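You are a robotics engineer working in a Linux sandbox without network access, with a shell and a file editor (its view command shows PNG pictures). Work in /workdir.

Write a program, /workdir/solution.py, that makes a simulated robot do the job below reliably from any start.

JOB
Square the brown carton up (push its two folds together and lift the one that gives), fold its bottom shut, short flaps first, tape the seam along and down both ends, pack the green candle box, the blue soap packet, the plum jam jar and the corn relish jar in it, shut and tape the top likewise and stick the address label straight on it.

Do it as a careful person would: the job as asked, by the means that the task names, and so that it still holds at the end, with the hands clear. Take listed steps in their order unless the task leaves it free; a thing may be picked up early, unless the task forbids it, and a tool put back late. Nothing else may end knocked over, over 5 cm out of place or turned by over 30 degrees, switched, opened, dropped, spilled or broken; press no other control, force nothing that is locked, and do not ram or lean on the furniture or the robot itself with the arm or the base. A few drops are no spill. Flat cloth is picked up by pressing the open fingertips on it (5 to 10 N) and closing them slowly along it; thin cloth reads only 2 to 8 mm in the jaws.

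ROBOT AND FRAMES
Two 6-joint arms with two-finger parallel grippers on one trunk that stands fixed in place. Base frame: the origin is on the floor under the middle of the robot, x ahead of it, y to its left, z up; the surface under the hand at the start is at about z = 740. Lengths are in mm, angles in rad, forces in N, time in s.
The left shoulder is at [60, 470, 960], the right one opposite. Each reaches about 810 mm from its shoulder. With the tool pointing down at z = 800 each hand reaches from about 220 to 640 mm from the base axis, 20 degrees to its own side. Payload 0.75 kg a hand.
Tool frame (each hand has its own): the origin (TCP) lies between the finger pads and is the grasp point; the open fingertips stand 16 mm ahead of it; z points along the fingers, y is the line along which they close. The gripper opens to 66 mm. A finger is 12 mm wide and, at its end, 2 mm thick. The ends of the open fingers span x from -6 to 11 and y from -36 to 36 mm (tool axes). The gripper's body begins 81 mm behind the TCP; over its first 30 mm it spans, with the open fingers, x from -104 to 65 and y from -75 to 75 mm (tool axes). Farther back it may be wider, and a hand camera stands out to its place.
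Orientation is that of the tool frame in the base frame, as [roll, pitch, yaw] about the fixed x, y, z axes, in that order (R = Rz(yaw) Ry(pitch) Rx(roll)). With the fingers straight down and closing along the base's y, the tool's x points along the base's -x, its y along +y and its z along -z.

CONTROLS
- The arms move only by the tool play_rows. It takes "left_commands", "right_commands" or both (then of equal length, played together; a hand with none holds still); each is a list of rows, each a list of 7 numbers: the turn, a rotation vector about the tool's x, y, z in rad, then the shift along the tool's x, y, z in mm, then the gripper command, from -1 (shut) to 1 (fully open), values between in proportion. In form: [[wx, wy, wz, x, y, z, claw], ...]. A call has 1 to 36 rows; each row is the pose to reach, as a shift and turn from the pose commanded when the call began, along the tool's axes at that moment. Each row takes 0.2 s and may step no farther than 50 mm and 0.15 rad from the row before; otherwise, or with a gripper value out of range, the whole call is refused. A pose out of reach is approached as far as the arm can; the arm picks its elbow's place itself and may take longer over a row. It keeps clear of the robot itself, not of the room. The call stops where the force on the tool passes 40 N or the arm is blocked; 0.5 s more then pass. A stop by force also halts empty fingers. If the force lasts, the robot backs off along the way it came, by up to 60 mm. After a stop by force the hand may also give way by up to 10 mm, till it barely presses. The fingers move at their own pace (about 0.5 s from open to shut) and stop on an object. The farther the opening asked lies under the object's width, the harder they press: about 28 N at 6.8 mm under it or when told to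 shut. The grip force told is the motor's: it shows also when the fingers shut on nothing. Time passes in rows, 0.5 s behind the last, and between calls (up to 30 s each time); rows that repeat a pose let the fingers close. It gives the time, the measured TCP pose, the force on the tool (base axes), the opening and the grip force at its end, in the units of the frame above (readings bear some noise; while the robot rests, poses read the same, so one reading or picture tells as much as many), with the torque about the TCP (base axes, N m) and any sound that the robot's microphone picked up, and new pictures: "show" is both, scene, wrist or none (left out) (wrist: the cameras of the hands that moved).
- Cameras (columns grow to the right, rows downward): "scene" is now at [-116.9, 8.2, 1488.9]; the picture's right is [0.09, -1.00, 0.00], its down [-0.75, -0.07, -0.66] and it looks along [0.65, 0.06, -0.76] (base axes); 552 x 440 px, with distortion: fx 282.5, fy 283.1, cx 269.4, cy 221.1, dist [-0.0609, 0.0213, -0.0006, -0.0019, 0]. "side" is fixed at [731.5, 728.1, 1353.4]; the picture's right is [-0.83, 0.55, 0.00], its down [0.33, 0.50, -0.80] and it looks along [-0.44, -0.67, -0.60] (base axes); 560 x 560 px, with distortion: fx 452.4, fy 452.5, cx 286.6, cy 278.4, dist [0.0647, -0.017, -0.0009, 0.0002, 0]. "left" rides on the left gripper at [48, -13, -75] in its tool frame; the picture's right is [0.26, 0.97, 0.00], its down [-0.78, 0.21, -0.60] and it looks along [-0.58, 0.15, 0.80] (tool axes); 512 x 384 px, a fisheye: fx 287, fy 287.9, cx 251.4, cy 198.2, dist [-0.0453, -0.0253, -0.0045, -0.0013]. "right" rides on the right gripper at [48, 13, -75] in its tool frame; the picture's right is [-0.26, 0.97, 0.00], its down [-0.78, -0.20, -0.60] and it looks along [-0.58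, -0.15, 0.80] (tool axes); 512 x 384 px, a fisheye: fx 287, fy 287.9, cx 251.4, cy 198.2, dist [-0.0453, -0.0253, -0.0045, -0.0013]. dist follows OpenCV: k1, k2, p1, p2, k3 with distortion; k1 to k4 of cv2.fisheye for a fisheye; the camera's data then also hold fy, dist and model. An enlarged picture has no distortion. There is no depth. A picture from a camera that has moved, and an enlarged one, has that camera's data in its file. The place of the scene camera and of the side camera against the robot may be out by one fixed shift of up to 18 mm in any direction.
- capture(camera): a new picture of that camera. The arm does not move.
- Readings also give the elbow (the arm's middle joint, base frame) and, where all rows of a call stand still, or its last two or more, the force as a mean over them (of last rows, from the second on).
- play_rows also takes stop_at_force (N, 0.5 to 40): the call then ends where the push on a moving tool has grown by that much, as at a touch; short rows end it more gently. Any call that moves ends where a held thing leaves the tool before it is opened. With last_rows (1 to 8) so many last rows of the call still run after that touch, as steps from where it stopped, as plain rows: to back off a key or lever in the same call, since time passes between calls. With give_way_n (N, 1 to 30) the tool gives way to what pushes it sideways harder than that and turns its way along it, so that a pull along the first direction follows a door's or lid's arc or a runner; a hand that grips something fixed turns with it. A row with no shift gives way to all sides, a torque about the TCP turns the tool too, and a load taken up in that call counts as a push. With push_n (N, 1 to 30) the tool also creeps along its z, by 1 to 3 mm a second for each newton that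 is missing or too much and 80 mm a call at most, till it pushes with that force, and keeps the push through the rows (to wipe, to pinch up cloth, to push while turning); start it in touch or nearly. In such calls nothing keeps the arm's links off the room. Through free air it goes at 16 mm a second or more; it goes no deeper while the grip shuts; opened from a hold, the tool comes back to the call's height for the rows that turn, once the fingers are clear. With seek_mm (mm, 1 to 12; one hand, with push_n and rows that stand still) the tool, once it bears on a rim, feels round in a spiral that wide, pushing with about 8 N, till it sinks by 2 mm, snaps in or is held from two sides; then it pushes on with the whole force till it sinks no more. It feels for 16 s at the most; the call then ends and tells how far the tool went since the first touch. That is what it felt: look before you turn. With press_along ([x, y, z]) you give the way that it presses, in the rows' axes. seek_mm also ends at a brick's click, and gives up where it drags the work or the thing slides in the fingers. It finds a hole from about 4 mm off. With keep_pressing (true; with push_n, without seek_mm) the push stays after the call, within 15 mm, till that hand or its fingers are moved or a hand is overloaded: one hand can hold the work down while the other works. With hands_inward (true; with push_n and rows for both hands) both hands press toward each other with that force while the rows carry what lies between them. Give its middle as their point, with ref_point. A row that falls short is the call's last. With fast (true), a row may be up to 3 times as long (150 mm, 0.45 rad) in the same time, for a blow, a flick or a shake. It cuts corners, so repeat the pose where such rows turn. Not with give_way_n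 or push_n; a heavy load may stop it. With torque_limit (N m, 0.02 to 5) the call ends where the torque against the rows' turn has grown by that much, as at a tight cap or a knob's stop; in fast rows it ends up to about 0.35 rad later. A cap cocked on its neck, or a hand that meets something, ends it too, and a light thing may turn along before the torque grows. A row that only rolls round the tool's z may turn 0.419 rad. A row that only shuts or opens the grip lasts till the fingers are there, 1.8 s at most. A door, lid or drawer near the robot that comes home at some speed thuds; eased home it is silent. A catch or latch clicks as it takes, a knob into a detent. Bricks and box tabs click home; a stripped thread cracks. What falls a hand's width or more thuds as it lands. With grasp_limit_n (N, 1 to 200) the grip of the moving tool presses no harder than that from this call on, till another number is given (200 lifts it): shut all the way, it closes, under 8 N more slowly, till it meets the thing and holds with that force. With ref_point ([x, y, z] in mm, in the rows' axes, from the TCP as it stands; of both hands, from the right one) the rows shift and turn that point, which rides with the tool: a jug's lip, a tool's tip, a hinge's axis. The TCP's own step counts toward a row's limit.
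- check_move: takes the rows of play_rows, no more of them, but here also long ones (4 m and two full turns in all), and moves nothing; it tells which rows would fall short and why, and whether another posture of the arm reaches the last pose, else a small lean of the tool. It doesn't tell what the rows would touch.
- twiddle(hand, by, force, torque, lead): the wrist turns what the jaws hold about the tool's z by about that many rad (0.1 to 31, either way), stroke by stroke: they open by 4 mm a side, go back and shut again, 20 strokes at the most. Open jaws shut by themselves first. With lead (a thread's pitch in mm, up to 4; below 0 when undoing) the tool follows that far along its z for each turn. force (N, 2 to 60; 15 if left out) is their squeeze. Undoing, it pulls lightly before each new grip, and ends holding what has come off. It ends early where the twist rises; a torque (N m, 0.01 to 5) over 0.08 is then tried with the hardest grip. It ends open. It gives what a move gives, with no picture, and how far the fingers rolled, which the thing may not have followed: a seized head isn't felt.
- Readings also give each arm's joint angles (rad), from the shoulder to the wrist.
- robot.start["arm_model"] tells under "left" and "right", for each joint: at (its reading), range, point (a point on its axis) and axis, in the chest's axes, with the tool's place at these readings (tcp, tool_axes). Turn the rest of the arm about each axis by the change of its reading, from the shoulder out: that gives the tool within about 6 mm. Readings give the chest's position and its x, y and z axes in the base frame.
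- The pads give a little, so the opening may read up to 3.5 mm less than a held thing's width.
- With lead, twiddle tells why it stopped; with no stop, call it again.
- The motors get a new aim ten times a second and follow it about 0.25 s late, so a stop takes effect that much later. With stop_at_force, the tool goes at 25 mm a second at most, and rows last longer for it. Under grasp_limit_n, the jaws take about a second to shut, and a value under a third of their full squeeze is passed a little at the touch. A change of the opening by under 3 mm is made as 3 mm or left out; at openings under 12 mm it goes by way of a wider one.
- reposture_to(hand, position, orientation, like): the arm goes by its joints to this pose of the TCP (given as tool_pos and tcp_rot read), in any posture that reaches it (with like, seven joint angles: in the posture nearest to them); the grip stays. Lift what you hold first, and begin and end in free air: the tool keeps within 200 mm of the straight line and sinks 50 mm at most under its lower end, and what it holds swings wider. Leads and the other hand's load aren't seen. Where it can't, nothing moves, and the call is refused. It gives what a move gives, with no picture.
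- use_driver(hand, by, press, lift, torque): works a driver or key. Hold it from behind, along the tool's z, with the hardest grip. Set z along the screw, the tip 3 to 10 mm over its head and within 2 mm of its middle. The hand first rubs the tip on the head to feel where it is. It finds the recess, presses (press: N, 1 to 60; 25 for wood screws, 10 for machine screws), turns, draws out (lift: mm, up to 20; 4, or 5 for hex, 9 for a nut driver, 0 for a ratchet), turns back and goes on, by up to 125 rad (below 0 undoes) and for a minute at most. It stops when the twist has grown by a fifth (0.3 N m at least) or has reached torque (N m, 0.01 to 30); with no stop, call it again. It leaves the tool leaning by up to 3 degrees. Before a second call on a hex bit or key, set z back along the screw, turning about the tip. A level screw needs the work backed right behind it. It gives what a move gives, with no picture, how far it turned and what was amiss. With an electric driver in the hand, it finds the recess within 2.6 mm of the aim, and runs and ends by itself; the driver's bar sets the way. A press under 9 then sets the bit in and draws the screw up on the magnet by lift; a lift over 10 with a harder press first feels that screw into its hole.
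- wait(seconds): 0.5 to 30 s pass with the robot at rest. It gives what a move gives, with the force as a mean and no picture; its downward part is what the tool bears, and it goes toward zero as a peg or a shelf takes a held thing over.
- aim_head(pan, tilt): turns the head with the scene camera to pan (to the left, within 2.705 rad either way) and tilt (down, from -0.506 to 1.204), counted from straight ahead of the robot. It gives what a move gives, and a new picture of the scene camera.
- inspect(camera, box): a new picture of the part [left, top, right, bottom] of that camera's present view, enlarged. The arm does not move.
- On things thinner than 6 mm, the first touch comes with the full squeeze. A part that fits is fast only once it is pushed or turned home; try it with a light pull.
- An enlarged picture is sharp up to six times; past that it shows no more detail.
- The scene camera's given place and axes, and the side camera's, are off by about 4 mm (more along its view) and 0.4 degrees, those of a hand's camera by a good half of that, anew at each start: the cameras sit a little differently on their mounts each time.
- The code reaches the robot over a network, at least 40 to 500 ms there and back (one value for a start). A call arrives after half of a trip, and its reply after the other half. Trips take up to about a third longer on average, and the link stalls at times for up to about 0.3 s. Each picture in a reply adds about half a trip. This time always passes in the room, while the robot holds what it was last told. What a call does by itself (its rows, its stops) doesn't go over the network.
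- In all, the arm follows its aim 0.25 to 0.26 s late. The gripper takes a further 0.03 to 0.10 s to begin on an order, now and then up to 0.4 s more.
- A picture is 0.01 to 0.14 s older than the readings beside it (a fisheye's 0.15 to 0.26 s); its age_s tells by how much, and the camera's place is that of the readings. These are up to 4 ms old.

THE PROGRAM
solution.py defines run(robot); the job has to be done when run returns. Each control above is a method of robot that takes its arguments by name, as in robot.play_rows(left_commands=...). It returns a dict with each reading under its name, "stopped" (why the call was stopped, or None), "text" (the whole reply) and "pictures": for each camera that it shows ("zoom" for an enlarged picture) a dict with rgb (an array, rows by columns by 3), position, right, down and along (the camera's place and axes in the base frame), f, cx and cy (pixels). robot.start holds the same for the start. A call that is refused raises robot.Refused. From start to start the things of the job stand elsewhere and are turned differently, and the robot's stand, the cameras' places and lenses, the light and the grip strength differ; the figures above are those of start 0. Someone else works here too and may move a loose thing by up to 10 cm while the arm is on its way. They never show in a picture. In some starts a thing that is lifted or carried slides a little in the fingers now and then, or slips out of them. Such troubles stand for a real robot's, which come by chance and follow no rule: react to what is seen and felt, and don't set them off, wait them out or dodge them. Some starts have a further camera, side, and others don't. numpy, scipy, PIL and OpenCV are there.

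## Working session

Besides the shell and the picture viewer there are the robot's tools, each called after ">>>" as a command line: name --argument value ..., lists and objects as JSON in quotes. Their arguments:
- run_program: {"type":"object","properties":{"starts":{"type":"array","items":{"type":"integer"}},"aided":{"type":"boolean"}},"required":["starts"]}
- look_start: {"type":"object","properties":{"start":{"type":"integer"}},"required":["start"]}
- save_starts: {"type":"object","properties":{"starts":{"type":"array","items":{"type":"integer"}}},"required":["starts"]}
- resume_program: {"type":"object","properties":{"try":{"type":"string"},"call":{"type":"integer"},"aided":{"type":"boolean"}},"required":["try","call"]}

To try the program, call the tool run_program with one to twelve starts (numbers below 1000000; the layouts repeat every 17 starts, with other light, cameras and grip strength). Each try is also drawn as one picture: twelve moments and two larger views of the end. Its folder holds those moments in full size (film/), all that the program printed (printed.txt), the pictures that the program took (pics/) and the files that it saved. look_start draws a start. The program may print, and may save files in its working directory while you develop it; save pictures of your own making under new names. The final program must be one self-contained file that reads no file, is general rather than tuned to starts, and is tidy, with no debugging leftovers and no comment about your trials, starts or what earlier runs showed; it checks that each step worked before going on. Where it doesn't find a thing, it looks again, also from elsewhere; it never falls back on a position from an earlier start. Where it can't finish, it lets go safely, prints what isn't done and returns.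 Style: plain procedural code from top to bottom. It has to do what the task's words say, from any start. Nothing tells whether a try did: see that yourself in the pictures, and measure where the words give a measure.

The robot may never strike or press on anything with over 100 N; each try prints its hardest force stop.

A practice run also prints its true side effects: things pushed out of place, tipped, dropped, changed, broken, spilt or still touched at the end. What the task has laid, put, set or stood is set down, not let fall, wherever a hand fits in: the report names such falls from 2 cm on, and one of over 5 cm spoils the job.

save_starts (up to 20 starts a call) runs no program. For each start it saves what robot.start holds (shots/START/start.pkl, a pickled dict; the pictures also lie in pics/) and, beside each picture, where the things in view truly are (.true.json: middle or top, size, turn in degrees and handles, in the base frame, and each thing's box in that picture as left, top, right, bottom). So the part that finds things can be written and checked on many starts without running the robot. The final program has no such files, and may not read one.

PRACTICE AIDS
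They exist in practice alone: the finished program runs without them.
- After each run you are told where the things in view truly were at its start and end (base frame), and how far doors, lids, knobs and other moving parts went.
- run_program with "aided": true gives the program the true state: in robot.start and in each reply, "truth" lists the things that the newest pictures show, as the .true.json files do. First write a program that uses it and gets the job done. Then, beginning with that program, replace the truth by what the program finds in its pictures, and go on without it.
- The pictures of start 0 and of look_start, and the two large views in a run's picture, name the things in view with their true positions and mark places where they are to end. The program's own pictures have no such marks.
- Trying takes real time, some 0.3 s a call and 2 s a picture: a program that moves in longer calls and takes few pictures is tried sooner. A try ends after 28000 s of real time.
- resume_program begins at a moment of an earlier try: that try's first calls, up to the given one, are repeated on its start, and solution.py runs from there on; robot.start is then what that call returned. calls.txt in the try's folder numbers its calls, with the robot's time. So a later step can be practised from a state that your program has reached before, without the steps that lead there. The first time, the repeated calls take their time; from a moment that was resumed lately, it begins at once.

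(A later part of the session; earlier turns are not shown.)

>>> resume_program --try "038_start3" --call 47 --aided true

```text
start 3: the program crashed; ended at 145 s after 19 calls; force stops 0; side effects: farm carton right bottom is still touched; farm carton front bottom is still touched; picture: runs/040_start3/film.png
truly, at the start (base frame, mm): brown carton middle [415.0, 5.0, 742.0], turned -90.0 degrees; green candle box middle [415.0, 325.0, 760.0], turned 98.0 degrees; brown carton inside top [370.0, 5.0, 828.0], turned -90.0 degrees; blue soap packet middle [410.0, 198.0, 755.0], turned -4.0 degrees; plum jam jar middle [311.0, 368.0, 773.0], turned 159.0 degrees; corn relish jar middle [305.0, 205.0, 773.0], turned -90.0 degrees; address label middle [495.0, -400.0, 815.0], turned -90.0 degrees; red tape gun middle [550.0, 306.0, 769.0], turned -82.0 degrees; brown carton front bottom flap middle [321.0, 5.0, 742.0], turned to 0.0 degrees (shut 90.0, open 0.0); brown carton left bottom flap middle [325.0, 40.0, 749.0], turned to 0.0 degrees (shut 90.0, open 0.0); brown carton back bottom flap middle [321.0, -165.0, 752.0], turned to 0.0 degrees (shut 90.0, open 0.0); brown carton left wall middle [415.0, 40.0, 749.0], turned to 2.0 degrees (shut 90.0, open 0.0); brown carton back wall middle [415.0, -165.0, 752.0], turned to 178.0 degrees (shut 90.0, open 0.0); brown carton left top flap middle [505.0, 40.0, 749.0], turned to 0.0 degrees (shut 90.0, open 0.0); brown carton front top flap middle [509.0, 5.0, 742.0], turned to 0.0 degrees (shut 90.0, open 0.0); brown carton back top flap middle [509.0, -165.0, 752.0], turned to 0.0 degrees (shut 90.0, open 0.0)
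truly, at the end (base frame, mm): brown carton middle [306.0, 61.0, 878.0], turned -129.0 degrees; green candle box middle [415.0, 325.0, 760.0], turned 98.0 degrees; brown carton inside top [373.0, 7.0, 923.0], turned -129.0 degrees; blue soap packet middle [468.0, 235.0, 755.0], turned -4.0 degrees; plum jam jar middle [311.0, 368.0, 773.0], turned 159.0 degrees; corn relish jar middle [305.0, 205.0, 773.0], turned -90.0 degrees; address label middle [495.0, -400.0, 815.0], turned -90.0 degrees; brown carton right bottom flap middle [323.0, -58.0, 927.0], turned to 85.6 degrees (shut 90.0, open 0.0); brown carton right wall middle [295.0, -90.0, 876.0], turned to 87.7 degrees (shut 90.0, open 0.0); brown carton front bottom flap middle [303.0, 61.0, 972.0], turned to -2.1 degrees (shut 90.0, open 0.0); brown carton back bottom flap middle [436.0, -53.0, 972.0], turned to 0.0 degrees (shut 90.0, open 0.0); brown carton left bottom flap middle [447.0, 99.0, 970.0], turned to -0.0 degrees (shut 90.0, open 0.0); brown carton right top flap middle [296.0, -89.0, 786.0], turned to -0.0 degrees (shut 90.0, open 0.0); brown carton back wall middle [437.0, -52.0, 878.0], turned to 92.3 degrees (shut 90.0, open 0.0); brown carton front top flap middle [307.0, 62.0, 784.0], turned to 1.0 degrees (shut 90.0, open 0.0); brown carton left wall middle [448.0, 100.0, 880.0], turned to 87.7 degrees (shut 90.0, open 0.0)
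truly, parts that move: brown carton front bottom flap turns from 90 (shut) to 0 (open) degrees: 0 at the start, -2.1 to 0.2 on the way, -2.1 at the end; brown carton left bottom flap turns from 90 (shut) to 0 (open) degrees: 0 at the start, 0 to 0 on the way, -0 at the end; brown carton back bottom flap turns from 90 (shut) to 0 (open) degrees: 0 at the start, 0 to 0 on the way, 0 at the end; brown carton left wall turns from 90 (shut) to 0 (open) degrees: 2 at the start, 2 to 92.2 on the way, 87.7 at the end; brown carton back wall turns from 90 (shut) to 0 (open) degrees: 178 at the start, 87.8 to 178 on the way, 92.3 at the end; brown carton left top flap turns from 90 (shut) to 0 (open) degrees: 0 at the start, 0 to 0 on the way, -0 at the end; brown carton front top flap turns from 90 (shut) to 0 (open) degrees: 0 at the start, 0 to 1.4 on the way, 1 at the end; brown carton back top flap turns from 90 (shut) to 0 (open) degrees: 0 at the start, 0 to 0.1 on the way, 0.1 at the end
 TRUTH c=[279.0, 56.0, 876.0] yaw=-127.0 tilt=90 z=[826.0, 927.0]  bbf=0 bw=105 fbf=0 lbf=-0 ltf=-0 lw=75 rbf=-0 rtf=-0 rw=75
left option 1 margin 0.54 clear 158 q4 1.42
right option 4 margin 0.21 clear 92 q4 0.47
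 TRUTH c=[279.0, 56.0, 876.0] yaw=-127.0 tilt=90 z=[826.0, 927.0]  bbf=0 bw=105 fbf=0 ftf=1 lbf=-0 lw=75 rbf=-0 rtf=-0 rw=75
pinched l t=135.4 p=[ 319.8   70.9 1004.1] e=[-1.2 -0.2 -0. ] ae=0.2 F=[-4.8  4.9 -3.3] gap=2.3/24.3
 TRUTH c=[299.0, 50.0, 880.0] yaw=-135.0 tilt=91 z=[829.0, 930.0]  bbf=0 bw=113 fbf=-1 ftf=1 lbf=-0 lw=67 rbf=-0 rtf=-0 rw=67
3 l t=137.9 p=[ 322.3   72.3 1004.2] e=[1.3 1.2 0.1] ae=0.5 F=[-2.4  5.9 -2.7] gap=2.3/24.3
3 r t=137.9 p=[252.8 -85.2 981.8] e=[ 1.8 -0.9  2.5] ae=0.7 F=[0.1 3.3 0.3] gap=52.3/0.1
 TRUTH c=[302.0, 51.0, 880.0] yaw=-133.0 tilt=91 z=[829.0, 930.0]  bbf=0 bw=91 fbf=-1 ftf=1 lbf=-0 lw=89 rbf=4 rtf=-0 rw=89
6 l t=139.9 p=[ 328.8   76.9 1003.4] e=[ 7.8  5.8 -0.7] ae=1.3 F=[ 0.9  7.8 -2.8] gap=2.3/24.1
6 r t=139.9 p=[270.8 -63.5 970.6] e=[ 0.9 -0.2  3.1] ae=0.3 F=[-7.  -8.6  2.5] gap=52.3/0.0
 TRUTH c=[311.0, 56.0, 879.0] yaw=-133.0 tilt=90 z=[826.0, 931.0]  bbf=0 bw=90 fbf=-0 ftf=1 lbf=-0 lw=90 rbf=29 rtf=-0 rw=90
10 l t=142.4 p=[ 330.6   77.6 1003.3] e=[ 9.6  6.5 -0.8] ae=1.4 F=[0.  6.7 4.1] gap=2.3/24.0
10 r t=142.4 p=[283.6 -51.1 947.3] e=[ 6.8  4.5 18.4] ae=2.8 F=[ 2.5  0.6 14.2] gap=51.1/0.0
 TRUTH c=[314.0, 56.0, 879.0] yaw=-134.0 tilt=90 z=[826.0, 931.0]  bbf=0 bw=88 fbf=-2 ftf=1 lbf=-0 lw=92 rbf=81 rtf=-0 rw=92
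 TRUTH c=[306.0, 61.0, 878.0] yaw=-129.0 tilt=90 z=[826.0, 931.0]  bbf=0 bw=92 fbf=-2 ftf=1 lbf=-0 lw=88 rbf=86 rtf=-0 rw=88
Traceback (most recent call last):
  File "solution.py", line 347, in run
    k=choose('left',[[vfold(C,u,*p,sg,az=az) for p in path] for az in (0,-8,8) for sg in (1,-1)]); travel('left',k); settle(['left'])
  File "solution.py", line 313, in choose
    if best is None: raise Trouble(f'the {h} hand cannot reach {options[0][0][0]}')
                     ^^^^^^^^^^^^^^^^^^^^^^^^^^^^^^^^^^^^^^^^^^^^^^^^^^^^^^^^^^^^^^
<run_path>.Trouble: the left hand cannot reach [525.1  78.5 995. ]
```

View /workdir/start0/pics/000_side.png

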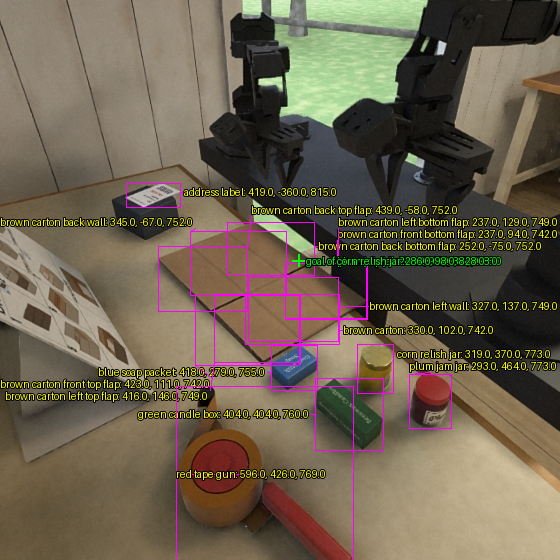

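View /workdir/runs/040_start3/film.png

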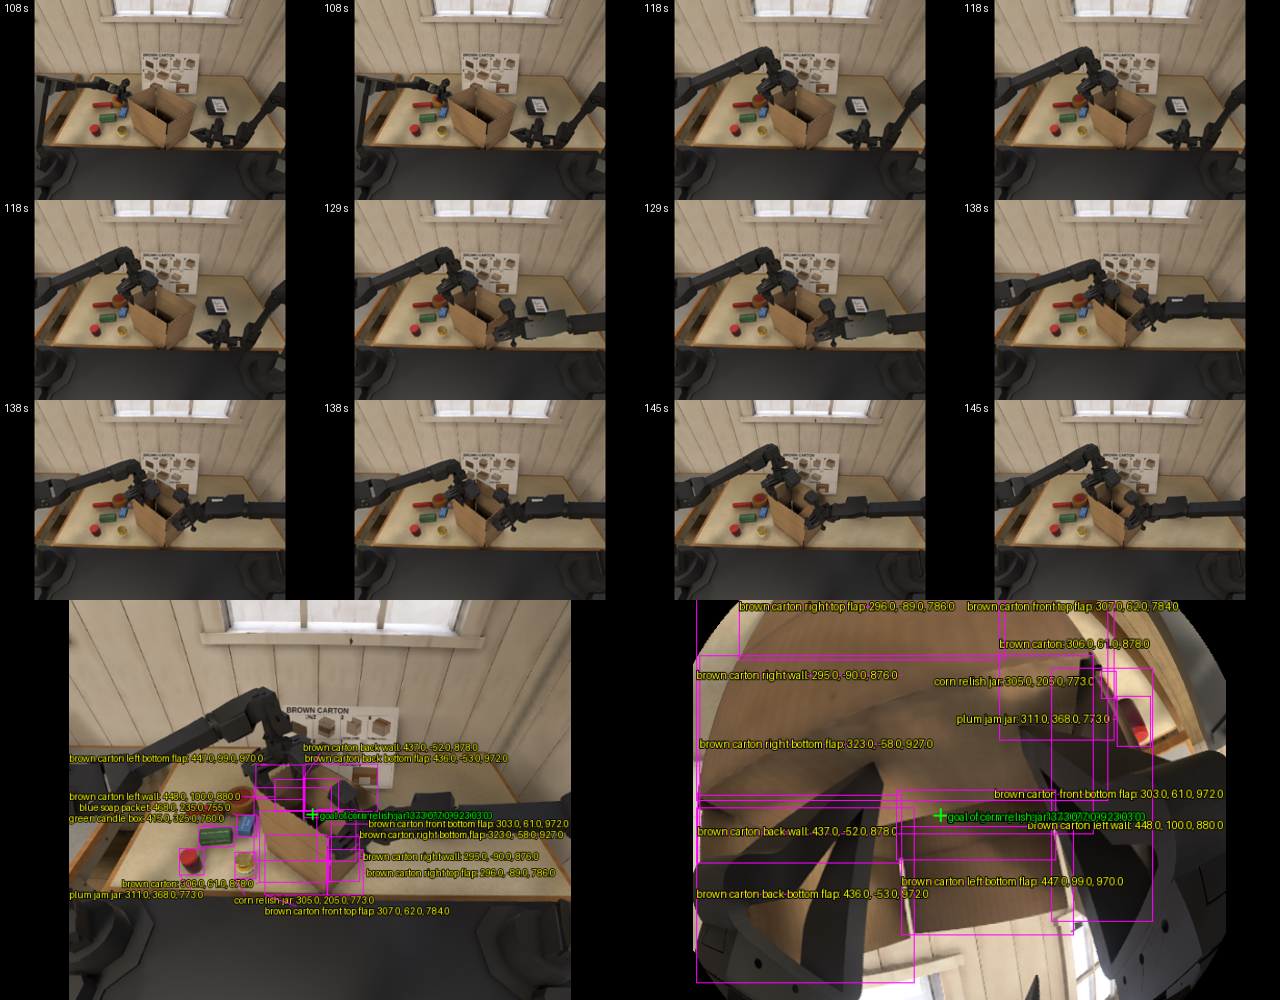

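```bash
cd /workdir && ls runs/040_start3/pics runs/040_start3/film && cat runs/040_start3/calls.txt | tail -22
```

```text
runs/040_start3/film:
00_108s.png
01_108s.png
02_118s.png
03_118s.png
04_118s.png
05_129s.png
06_129s.png
07_138s.png
08_138s.png
09_138s.png
10_145s.png
11_145s.png

runs/040_start3/pics:
070_zoom.json
070_zoom.png
072_zoom.json
072_zoom.png
078_zoom.json
078_zoom.png
083_zoom.json
083_zoom.png
086_zoom.json
086_zoom.png
088_zoom.json
088_zoom.png
090_zoom.json
090_zoom.png
092_zoom.json
092_zoom.png
45 106.6 s inspect
46 108.3 s play_rows
47 108.4 s inspect
48 109.8 s play_rows
49 109.9 s inspect
50 118.0 s play_rows
51 123.9 s play_rows
52 128.9 s play_rows
53 129.1 s inspect
54 130.0 s play_rows
55 130.8 s play_rows
56 131.8 s play_rows
57 135.4 s play_rows
58 135.6 s inspect
59 137.9 s play_rows
60 138.0 s inspect
61 139.9 s play_rows
62 140.1 s inspect
63 142.4 s play_rows
64 142.6 s inspect
65 144.5 s play_rows
66 144.6 s inspect
```

```bash
cd /workdir; cat e5.py; cat runs/036_start3/printed.txt; cat e4.py; cat runs/034_start3/printed.txt
```

```text
def run(robot):
    init(robot); C,u,d,lw=tube(); box_block(C,u); n=np.cross(Z,u)
    play({h:[(aim(h)[0]+Z*120-X*40*(h=='left'),)] for h in HANDS})
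    def keys(h,fs,out=0): return [flap(C+SIDE[h]*n*out,SIDE[h]*n,87,51,62,f,leaning(-SIDE[h]*heading(-20),35,1)) for f in fs]
    for h in HANDS: travel(h,keys(h,[0],25)+keys(h,range(0,91,15)))
    settle(HANDS); show('beside')
    last=0
    for f in (15,40,70,93):
        play({h:keys(h,np.linspace(last,f,4)) for h in HANDS},step=8); show(f'fold {f}'); tube(); last=f
    play({h:[(aim(h)[0]+Z*50+SIDE[h]*n*10,),(aim(h)[0]+Z*100+SIDE[h]*n*70,)] for h in HANDS},step=15); tube()
 TRUTH c=[335.0, -11.0, 876.0] yaw=-144.0 tilt=90 z=[826.0, 927.0]  bw=93 fbf=-2 ftf=1 lbf=71 ltf=-0 lw=87 rbf=70 rtf=-0 rw=87
beside l t=214.5 p=[ 310.3   19.7 1000.1] e=[-0.5 -0.6 -0.9] ae=0.4 F=[-1.6  1.6  0.1] gap=0.0/18.6
beside r t=214.5 p=[ 451.5 -184.8 1000.7] e=[-0.7 -0.3 -0.3] ae=0.6 F=[-5.1 -3.2 -1.9] gap=0.0/19.0
fold 15 l t=216.6 p=[331.2  -8.7 999.7] e=[-3.8  4.3  0.3] ae=0.9 F=[-14.   20.6   0.4] gap=0.0/18.6
fold 15 r t=216.6 p=[ 442.4 -168.3 1000.3] e=[ 14.3 -17.    0.9] ae=2.7 F=[ 15.5 -10.1   2.7] gap=0.0/18.4
 TRUTH c=[336.0, -18.0, 876.0] yaw=-143.0 tilt=90 z=[826.0, 927.0]  bbf=7 btf=4 bw=90 fbf=7 ftf=0 lbf=71 lw=90 rbf=71 rw=90
fold 40 l t=218.8 p=[341.  -29.6 995.2] e=[-8.2  3.   7.5] ae=1.2 F=[-19.5  27.7   6.9] gap=0.0/18.4
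fold 40 r t=218.8 p=[ 458.  -184.4  995.3] e=[ 44.1 -52.7   7.6] ae=7.9 F=[ 18.8 -24.8  11.5] gap=0.0/19.0
 TRUTH c=[346.0, -37.0, 876.0] yaw=-141.0 tilt=91 z=[826.0, 927.0]  bbf=8 btf=14 bw=90 fbf=8 ftf=-4 lbf=71 lw=90 rbf=71 rw=90
!! 220.0 ['stopped in row 2 (right hand): the arm was blocked (hand on something outside); the commanded pose is now the measured one']
fold 70 l t=220.0 p=[340.5 -30.5 995. ] e=[0. 0. 0.] ae=0.0 F=[-0.1 -0.5  1.3] gap=0.0/18.2
fold 70 r t=220.0 p=[ 459.6 -186.2  994. ] e=[0. 0. 0.] ae=0.0 F=[-0.5 -3.9 -0.8] gap=0.0/18.7
     ['stopped in row 2 (right hand): the arm was blocked (hand on something outside); the commanded pose is now the ']
 TRUTH c=[347.0, -39.0, 876.0] yaw=-141.0 tilt=90 z=[826.0, 927.0]  bbf=7 btf=1 bw=90 fbf=7 ftf=-1 lbf=71 lw=90 rbf=71 rw=90
!! 222.9 ['stopped in row 11 (right hand): the arm was blocked (hand on something outside); the commanded pose is now the measured one']
fold 93 l t=222.9 p=[345.7 -43.5 977.3] e=[0. 0. 0.] ae=0.0 F=[ 1.6 -2.8  1.6] gap=0.0/18.0
fold 93 r t=222.9 p=[ 472.5 -198.5  981.8] e=[0. 0. 0.] ae=0.0 F=[-0.4 -2.3 -0.9] gap=0.0/18.6
     ['stopped in row 11 (right hand): the arm was blocked (hand on something outside); the commanded pose is now the']
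 TRUTH c=[356.0, -52.0, 876.0] yaw=-139.0 tilt=90 z=[826.0, 927.0]  bbf=6 btf=1 bw=90 fbf=6 ftf=-1 lbf=71 lw=90 rbf=71 rw=90
 TRUTH c=[356.0, -53.0, 876.0] yaw=-139.0 tilt=90 z=[826.0, 927.0]  bbf=1 btf=1 bw=91 fbf=2 ftf=-1 lbf=71 lw=89 rbf=70 rw=89
def flap(C,out,half,zh,r,f,lean,flip=-1,along=0):
    P=C+out*half+Z*zh+r*(-out*sind(f)+Z*cosd(f))+2*(out*cosd(f)+Z*sind(f))+along*np.cross(Z,out)
    R=leaning(-out,lean,flip); return (P-R@[2,0,16],R,-1)
def run(robot):
    init(robot); C,u,d,lw=tube(); n=np.cross(u,Z)
    set_things({t['name']:t for t in W['truth']}); W['things']['carton']=block(C,[244,174,271],np.column_stack([u,np.cross(Z,u),Z]))
    def keys(h,fs,out=0): return [flap(C+SIDE[h]*u*out,SIDE[h]*u,120,47,np.interp(f,[0,90],[62,50]),f,35) for f in fs]
    for h in HANDS: travel(h,keys(h,[0],25)+keys(h,range(0,136,15)))
    settle(HANDS); show('beside')
    last=0
    for f in (45,90,115,135):
        play({h:keys(h,np.linspace(last,f,4)) for h in HANDS},step=8); show(f'fold {f}'); tube(); last=f
    play({h:[(aim(h)[0]-aim(h)[1][:,2]*120,)] for h in HANDS},step=15); tube()
    robot.wait(seconds=10); tube()
 TRUTH c=[279.0, -27.0, 876.0] yaw=-92.0 tilt=90 z=[826.0, 927.0]  bbf=0 bw=85 fbf=0 lbf=-0 ltf=-0 lw=95 rbf=-0 rtf=-0 rw=95
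beside l t=137.4 p=[368.9 131.  999.2] e=[-0.4 -0.7 -0.1] ae=0.2 F=[-3.8  2.7 -1.7] gap=0.0/18.1
beside r t=137.4 p=[ 358.6 -177.1  999.2] e=[ 0.1  0.  -0.1] ae=0.3 F=[-3.5 -2.1 -0.5] gap=0.0/18.5
fold 45 l t=140.0 p=[371.8  69.1 980.1] e=[4.8 2.5 1.8] ae=0.7 F=[-3.8  8.3  1.7] gap=0.0/18.5
fold 45 r t=140.0 p=[ 362.8 -113.2  979.6] e=[ 2.  -1.2  1.3] ae=0.7 F=[-3.2 -7.5  0.8] gap=0.0/19.3
 TRUTH c=[279.0, -26.0, 876.0] yaw=-92.0 tilt=90 z=[826.0, 927.0]  bbf=-1 bw=86 fbf=-1 lbf=48 ltf=-0 lw=94 rbf=46 rtf=-0 rw=94
fold 90 l t=142.3 p=[368.9  52.9 946. ] e=[ 2.3 -1.9  6.7] ae=1.1 F=[ 2.  -1.1  5.9] gap=0.0/18.2
fold 90 r t=142.3 p=[361.7 -97.3 942.5] e=[0.5 2.9 3.2] ae=0.4 F=[2.1 0.4 6.2] gap=0.0/18.9
 TRUTH c=[277.0, -25.0, 876.0] yaw=-91.0 tilt=90 z=[826.0, 927.0]  bbf=-2 bw=88 fbf=-2 lbf=92 ltf=-0 lw=92 rbf=90 rtf=-0 rw=92
fold 115 l t=144.0 p=[367.2  55.3 923.6] e=[ 0.5 -3.3  5.7] ae=0.8 F=[ 0.7 -2.3  5.2] gap=0.0/18.3
fold 115 r t=144.0 p=[ 361.7 -100.1  921.2] e=[0.6 3.9 3.3] ae=0.6 F=[1.2 2.2 5.8] gap=0.0/19.1
 TRUTH c=[277.0, -25.0, 876.0] yaw=-91.0 tilt=90 z=[826.0, 927.0]  bbf=-2 bw=88 fbf=-2 lbf=118 ltf=-0 lw=92 rbf=115 rtf=-0 rw=92
fold 135 l t=145.6 p=[368.2  61.1 911.8] e=[ 1.1 -6.9  8.5] ae=1.3 F=[ 1.8 -6.3 10.7] gap=0.0/18.6
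fold 135 r t=145.6 p=[ 360.9 -108.8  907.1] e=[0.2 4.6 3.8] ae=0.8 F=[1.4 4.9 7.1] gap=0.0/19.0
 TRUTH c=[277.0, -25.0, 876.0] yaw=-91.0 tilt=90 z=[826.0, 927.0]  bbf=-2 bw=88 fbf=-2 lbf=132 ltf=-0 lw=92 rbf=133 rtf=-0 rw=92
 TRUTH c=[276.0, -15.0, 876.0] yaw=-91.0 tilt=90 z=[826.0, 927.0]  bbf=-2 bw=92 fbf=-2 lbf=71 ltf=-0 lw=88 rbf=70 rtf=-0 rw=88
 TRUTH c=[276.0, -15.0, 876.0] yaw=-91.0 tilt=90 z=[826.0, 927.0]  bbf=-2 bw=92 fbf=-2 lbf=71 ltf=-0 lw=88 rbf=70 rtf=-0 rw=88
```

View /workdir/runs/040_start3/pics/090_zoom.png

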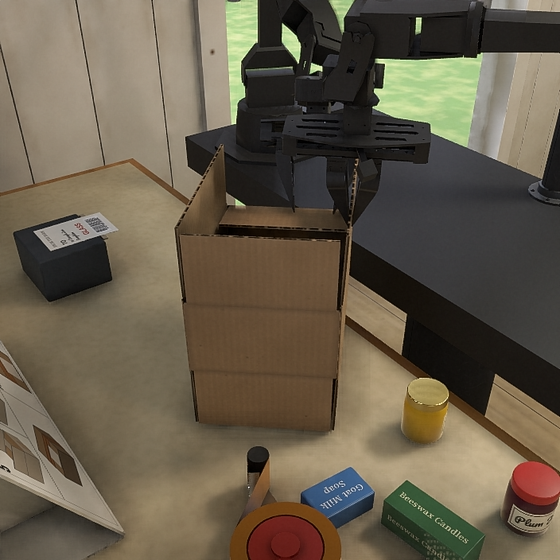

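```bash
cd /workdir && cat tmp/lay.py && python3 tmp/lay.py; cat tmp/plan.py; cat dry.py
```

```text
import json,glob,numpy as np
def things(n):
    T={}
    for f in glob.glob(f'/workdir/shots/{n}/pics/*.true.json'):
        for t in json.load(open(f))['things']: T[t['name']]=t
    return T
if __name__=='__main__':
  for n in range(17):
    T=things(n); c=np.array(T['brown carton']['centre']); y=np.radians(T['brown carton']['yaw']); u=-np.array([np.cos(y),np.sin(y),0]); a=np.cross(u,[0,0,1])
    s=f"{n:2d} c=({c[0]:.0f},{c[1]:.0f}) {np.degrees(y)+90:+.0f} L=({(c+120*u)[0]:.0f},{(c+120*u)[1]:.0f}) R=({(c-290*u)[0]:.0f},{(c-290*u)[1]:.0f})"
    for k,m in (('green candle box','cb'),('blue soap packet','so'),('plum jam jar','pl'),('corn relish jar','co'),('red tape gun','gun'),('address label','lab')):
        if k in T:
            p=np.array(T[k]['centre']); s+=f" {m}({p[0]:.0f},{p[1]:.0f}"+(f",{T[k]['yaw']:.0f})" if m in('cb','so','gun','lab') else ')')
    print(s, 'side' if glob.glob(f'/workdir/shots/{n}/pics/*side.png') else '')
 0 c=(330,102) +5 L=(320,222) R=(355,-187) cb(404,404,-83) so(418,279,7) pl(293,464) co(319,370) gun(596,426,-77) lab(419,-360,-74) side
 1 c=(415,105) +0 L=(415,225) R=(415,-185) cb(333,484,-99) so(410,298,-4) pl(335,375) co(324,295) gun(550,406,-82) lab(495,-300,-90) side
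 2 c=(426,11) +4 L=(418,131) R=(446,-278) cb(463,357,-48) so(468,209,14) pl(332,316) co(377,233) gun(609,350,-82) lab(472,-403,-129) side
 3 c=(415,5) +0 L=(415,125) R=(415,-285) cb(415,325,98) so(410,198,-4) pl(311,368) co(305,205) gun(550,306,-82) lab(495,-400,-90) side
 4 c=(339,39) +13 L=(312,156) R=(404,-244) cb(309,364,-99) so(314,245,4) pl(228,348) co(223,235) lab(408,-361,-88) side
 5 c=(315,105) +0 L=(315,225) R=(315,-185) cb(301,426,119) so(302,311,-111) pl(205,405) co(205,305) gun(450,406,-82) lab(395,-300,-90) side
 6 c=(306,-20) -3 L=(312,100) R=(291,-310) cb(287,407,162) so(327,176,84) pl(253,296) co(242,206) gun(498,318,-81) lab(434,-411,-126) side
 7 c=(403,64) +0 L=(403,184) R=(403,-226) cb(413,453,-109) so(441,319,-40) pl(288,420) co(305,323) gun(586,428,-95) lab(471,-297,-98) side
 8 c=(447,-31) +22 L=(402,80) R=(556,-300) cb(499,329,-92) so(513,203,61) pl(382,314) co(398,206) gun(654,310,-82) lab(656,-368,-80) side
 9 c=(466,-82) -19 L=(505,31) R=(372,-356) cb(473,333,-102) so(472,110,-12) pl(369,322) co(360,135) lab(574,-412,-79) side
10 c=(458,-57) -3 L=(464,63) R=(443,-347) cb(422,253,-20) so(459,398,127) pl(347,357) co(340,148) gun(620,272,-94) lab(463,-422,-121) side
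11 c=(322,52) +10 L=(301,170) R=(372,-234) cb(359,437,-92) so(363,340,-1) pl(282,440) co(273,312) gun(517,445,-100) lab(407,-308,-123) side
12 c=(393,115) +1 L=(391,235) R=(398,-175) cb(403,466,85) so(370,341,16) pl(307,489) co(279,276) gun(551,402,-88) lab(428,-322,-59) side
13 c=(468,83) -19 L=(507,196) R=(374,-191) cb(461,463,-77) so(373,302,78) pl(478,327) co(337,486) lab(430,-314,-68) side
14 c=(348,-29) +12 L=(323,88) R=(408,-313) cb(390,375,84) so(288,239,179) pl(315,392) co(335,171) lab(536,-420,-112) side
15 c=(345,48) +15 L=(314,164) R=(420,-232) cb(300,455,-8) so(450,298,-113) pl(313,335) co(274,252) gun(586,379,-81) lab(401,-343,-126) side
16 c=(359,124) +2 L=(355,244) R=(369,-166) cb(450,439,-88) so(396,326,16) pl(299,486) co(288,373) lab(448,-246,-77) side
import sys; sys.path.insert(0,'/workdir/tmp')
from lay import *; import cv2
ims=[]
for n in range(17):
    im=np.full((330,480,3),255,np.uint8); T=things(n)
    def px(p): return (int(240-p[1]*0.4),int(330-(p[0]-50)*0.4))
    def rect(c,l,w,yaw,col):
        y=np.radians(yaw); e=np.array([np.cos(y),np.sin(y)]); f=np.array([-e[1],e[0]])
        cv2.polylines(im,[np.array([px(np.array(c[:2])+i*l/2*e+j*w/2*f) for i,j in((1,1),(1,-1),(-1,-1),(-1,1))])],True,col,1)
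    c=np.array(T['brown carton']['centre']); yw=T['brown carton']['yaw']; y=np.radians(yw); u=-np.array([np.cos(y),np.sin(y),0])
    rect(c-85*u,410,271,yw,(0,80,160)); rect(c-85*u,410,101,yw,(0,80,160))
    for k,col in (('green candle box',(0,140,0)),('blue soap packet',(255,0,0)),('red tape gun',(0,0,255)),('address label',(0,0,0))):
        if k in T: t=T[k]; rect(t['centre'],*t['size'][:2],t['yaw'],col)
    t=T['address label']; y=np.radians(t['yaw']+90); rect(np.array(t['centre'])+26*np.array([np.cos(y),np.sin(y),0]),120,118,t['yaw'],(90,90,90))
    for k in ('plum jam jar','corn relish jar'): cv2.circle(im,px(T[k]['centre']),10,(128,0,128))
    cv2.line(im,px((172,600)),px((172,-600)),(0,0,0)); cv2.circle(im,px((60,470)),4,(0,0,0)); cv2.circle(im,px((60,-470)),4,(0,0,0))
    cv2.line(im,px((c[0]+258,200)),px((c[0]+258,-200)),(180,180,180))
    cv2.putText(im,str(n),(5,20),0,0.7,(0,0,0)); cv2.rectangle(im,(0,0),(479,329),(0,0,0)); ims.append(im)
ims+=[np.full_like(ims[0],255)]*3
cv2.imwrite('/workdir/tmp/m.png',np.vstack([np.hstack(ims[i:i+4]) for i in range(0,20,4)]))
"""Kinematics-only stand-in for the robot: python3 dry.py START [file]"""
import sys,pickle,json,glob,runpy,copy,numpy as np
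from scipy.spatial.transform import Rotation as Rot
import lib2 as K
class Fake:
    class Refused(Exception): pass
    def __init__(s,n):
        s.start=pickle.load(open(f'shots/{n}/start.pkl','rb')); T={}
        for f in glob.glob(f'shots/{n}/pics/*.true.json'):
            for t in json.load(open(f))['things']: T[t['name']]=t
        s.start['truth']=list(T.values()); s.r=dict(s.start); s.calls=0; s.log=[]
        s.cmd={h:(np.array(s.r[h+'_tool_pos']),K.rpy(s.r[h+'_tcp_rot'])) for h in K.HANDS}
        s.q={h:np.delete(np.array(s.r[h+'_joint angles']),2) for h in K.HANDS}
        s.slack={h:np.zeros(6) for h in K.HANDS}; s.qc={h:s.q[h].copy() for h in K.HANDS}
    def out(s,dt=0.1):
        s.calls+=1; s.r=dict(s.r); s.r['time']=round(s.r['time']+dt,1); s.r['stopped']=None; s.r['text']=''; return s.r
    def play_rows(s,**kw):
        r=s.out(0)
        for h in K.HANDS:
            rows=kw.get(h+'_commands')
            if not rows: continue
            assert len(rows)<=36
            p0,R0=s.cmd[h]
            for row in rows:
                p=p0+R0@row[3:6]; R=R0@Rot.from_rotvec(row[:3]).as_matrix()
                q=K.ik(h,p,R,s.qc[h])
                if q is None: print('DRY: out of reach',h,p); continue
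                if np.abs(q-s.qc[h]).max()>0.5: print('DRY: jump',h,p,(q-s.qc[h]).round(2).tolist())
                s.qc[h]=q; w,sag=K.play_of(q); s.q[h]=np.clip(s.q[h],q+sag-w,q+sag+w); s.log.append((h,s.q[h].copy()))
            s.cmd[h]=(p,R); pm,Rm=K.fk(h,s.q[h])
            if pm[2]<757: pm[2]=757
            r[h+'_tool_pos']=pm.tolist(); r[h+'_tcp_rot']=Rot.from_matrix(Rm).as_euler('xyz').tolist()
            r[h+'_joint angles']=np.insert(s.q[h],2,0).tolist(); r[h+'_finger_gap']=max(33*(1+rows[-1][6]),0); n=len(rows)
        r['time']=round(r['time']+0.2*n+0.6,1)
        return r
    def wait(s,seconds): return s.out(seconds)
    def capture(s,camera): return s.out()
    def inspect(s,camera,box):
        r=s.out(); r['pictures']=dict(r['pictures'],zoom=r['pictures'][camera]); return r
    def aim_head(s,pan,tilt): return s.out()
if __name__=='__main__':
    import base64,os
    R=Fake(int(sys.argv[1])); M=runpy.run_path(sys.argv[2] if len(sys.argv)>2 else 'solution.py')
    if 'SAVED' in M:
        a,w=pickle.loads(base64.b64decode(M['SAVED']))
        if 'truth' in w: R.start['truth']=R.r['truth']=w['truth']
        for h in K.HANDS:
            R.cmd[h]=a[h]['cmd']; R.q[h]=a[h]['q'].copy(); R.qc[h]=a[h]['q'].copy(); p,Rm=K.fk(h,R.q[h])
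            for r in (R.start,R.r): r[h+'_tool_pos']=p.tolist(); r[h+'_tcp_rot']=Rot.from_matrix(Rm).as_euler('xyz').tolist(); r[h+'_joint angles']=np.insert(R.q[h],2,0).tolist()
    try: M['run'](R)
    finally:
        if os.path.exists('state.pkl'): os.remove('state.pkl')
    print('DRY done',R.calls,'calls',R.r['time'],'s')
```

```bash
cd /workdir && python3 tmp/plan.py
```

```text
(no output)
```

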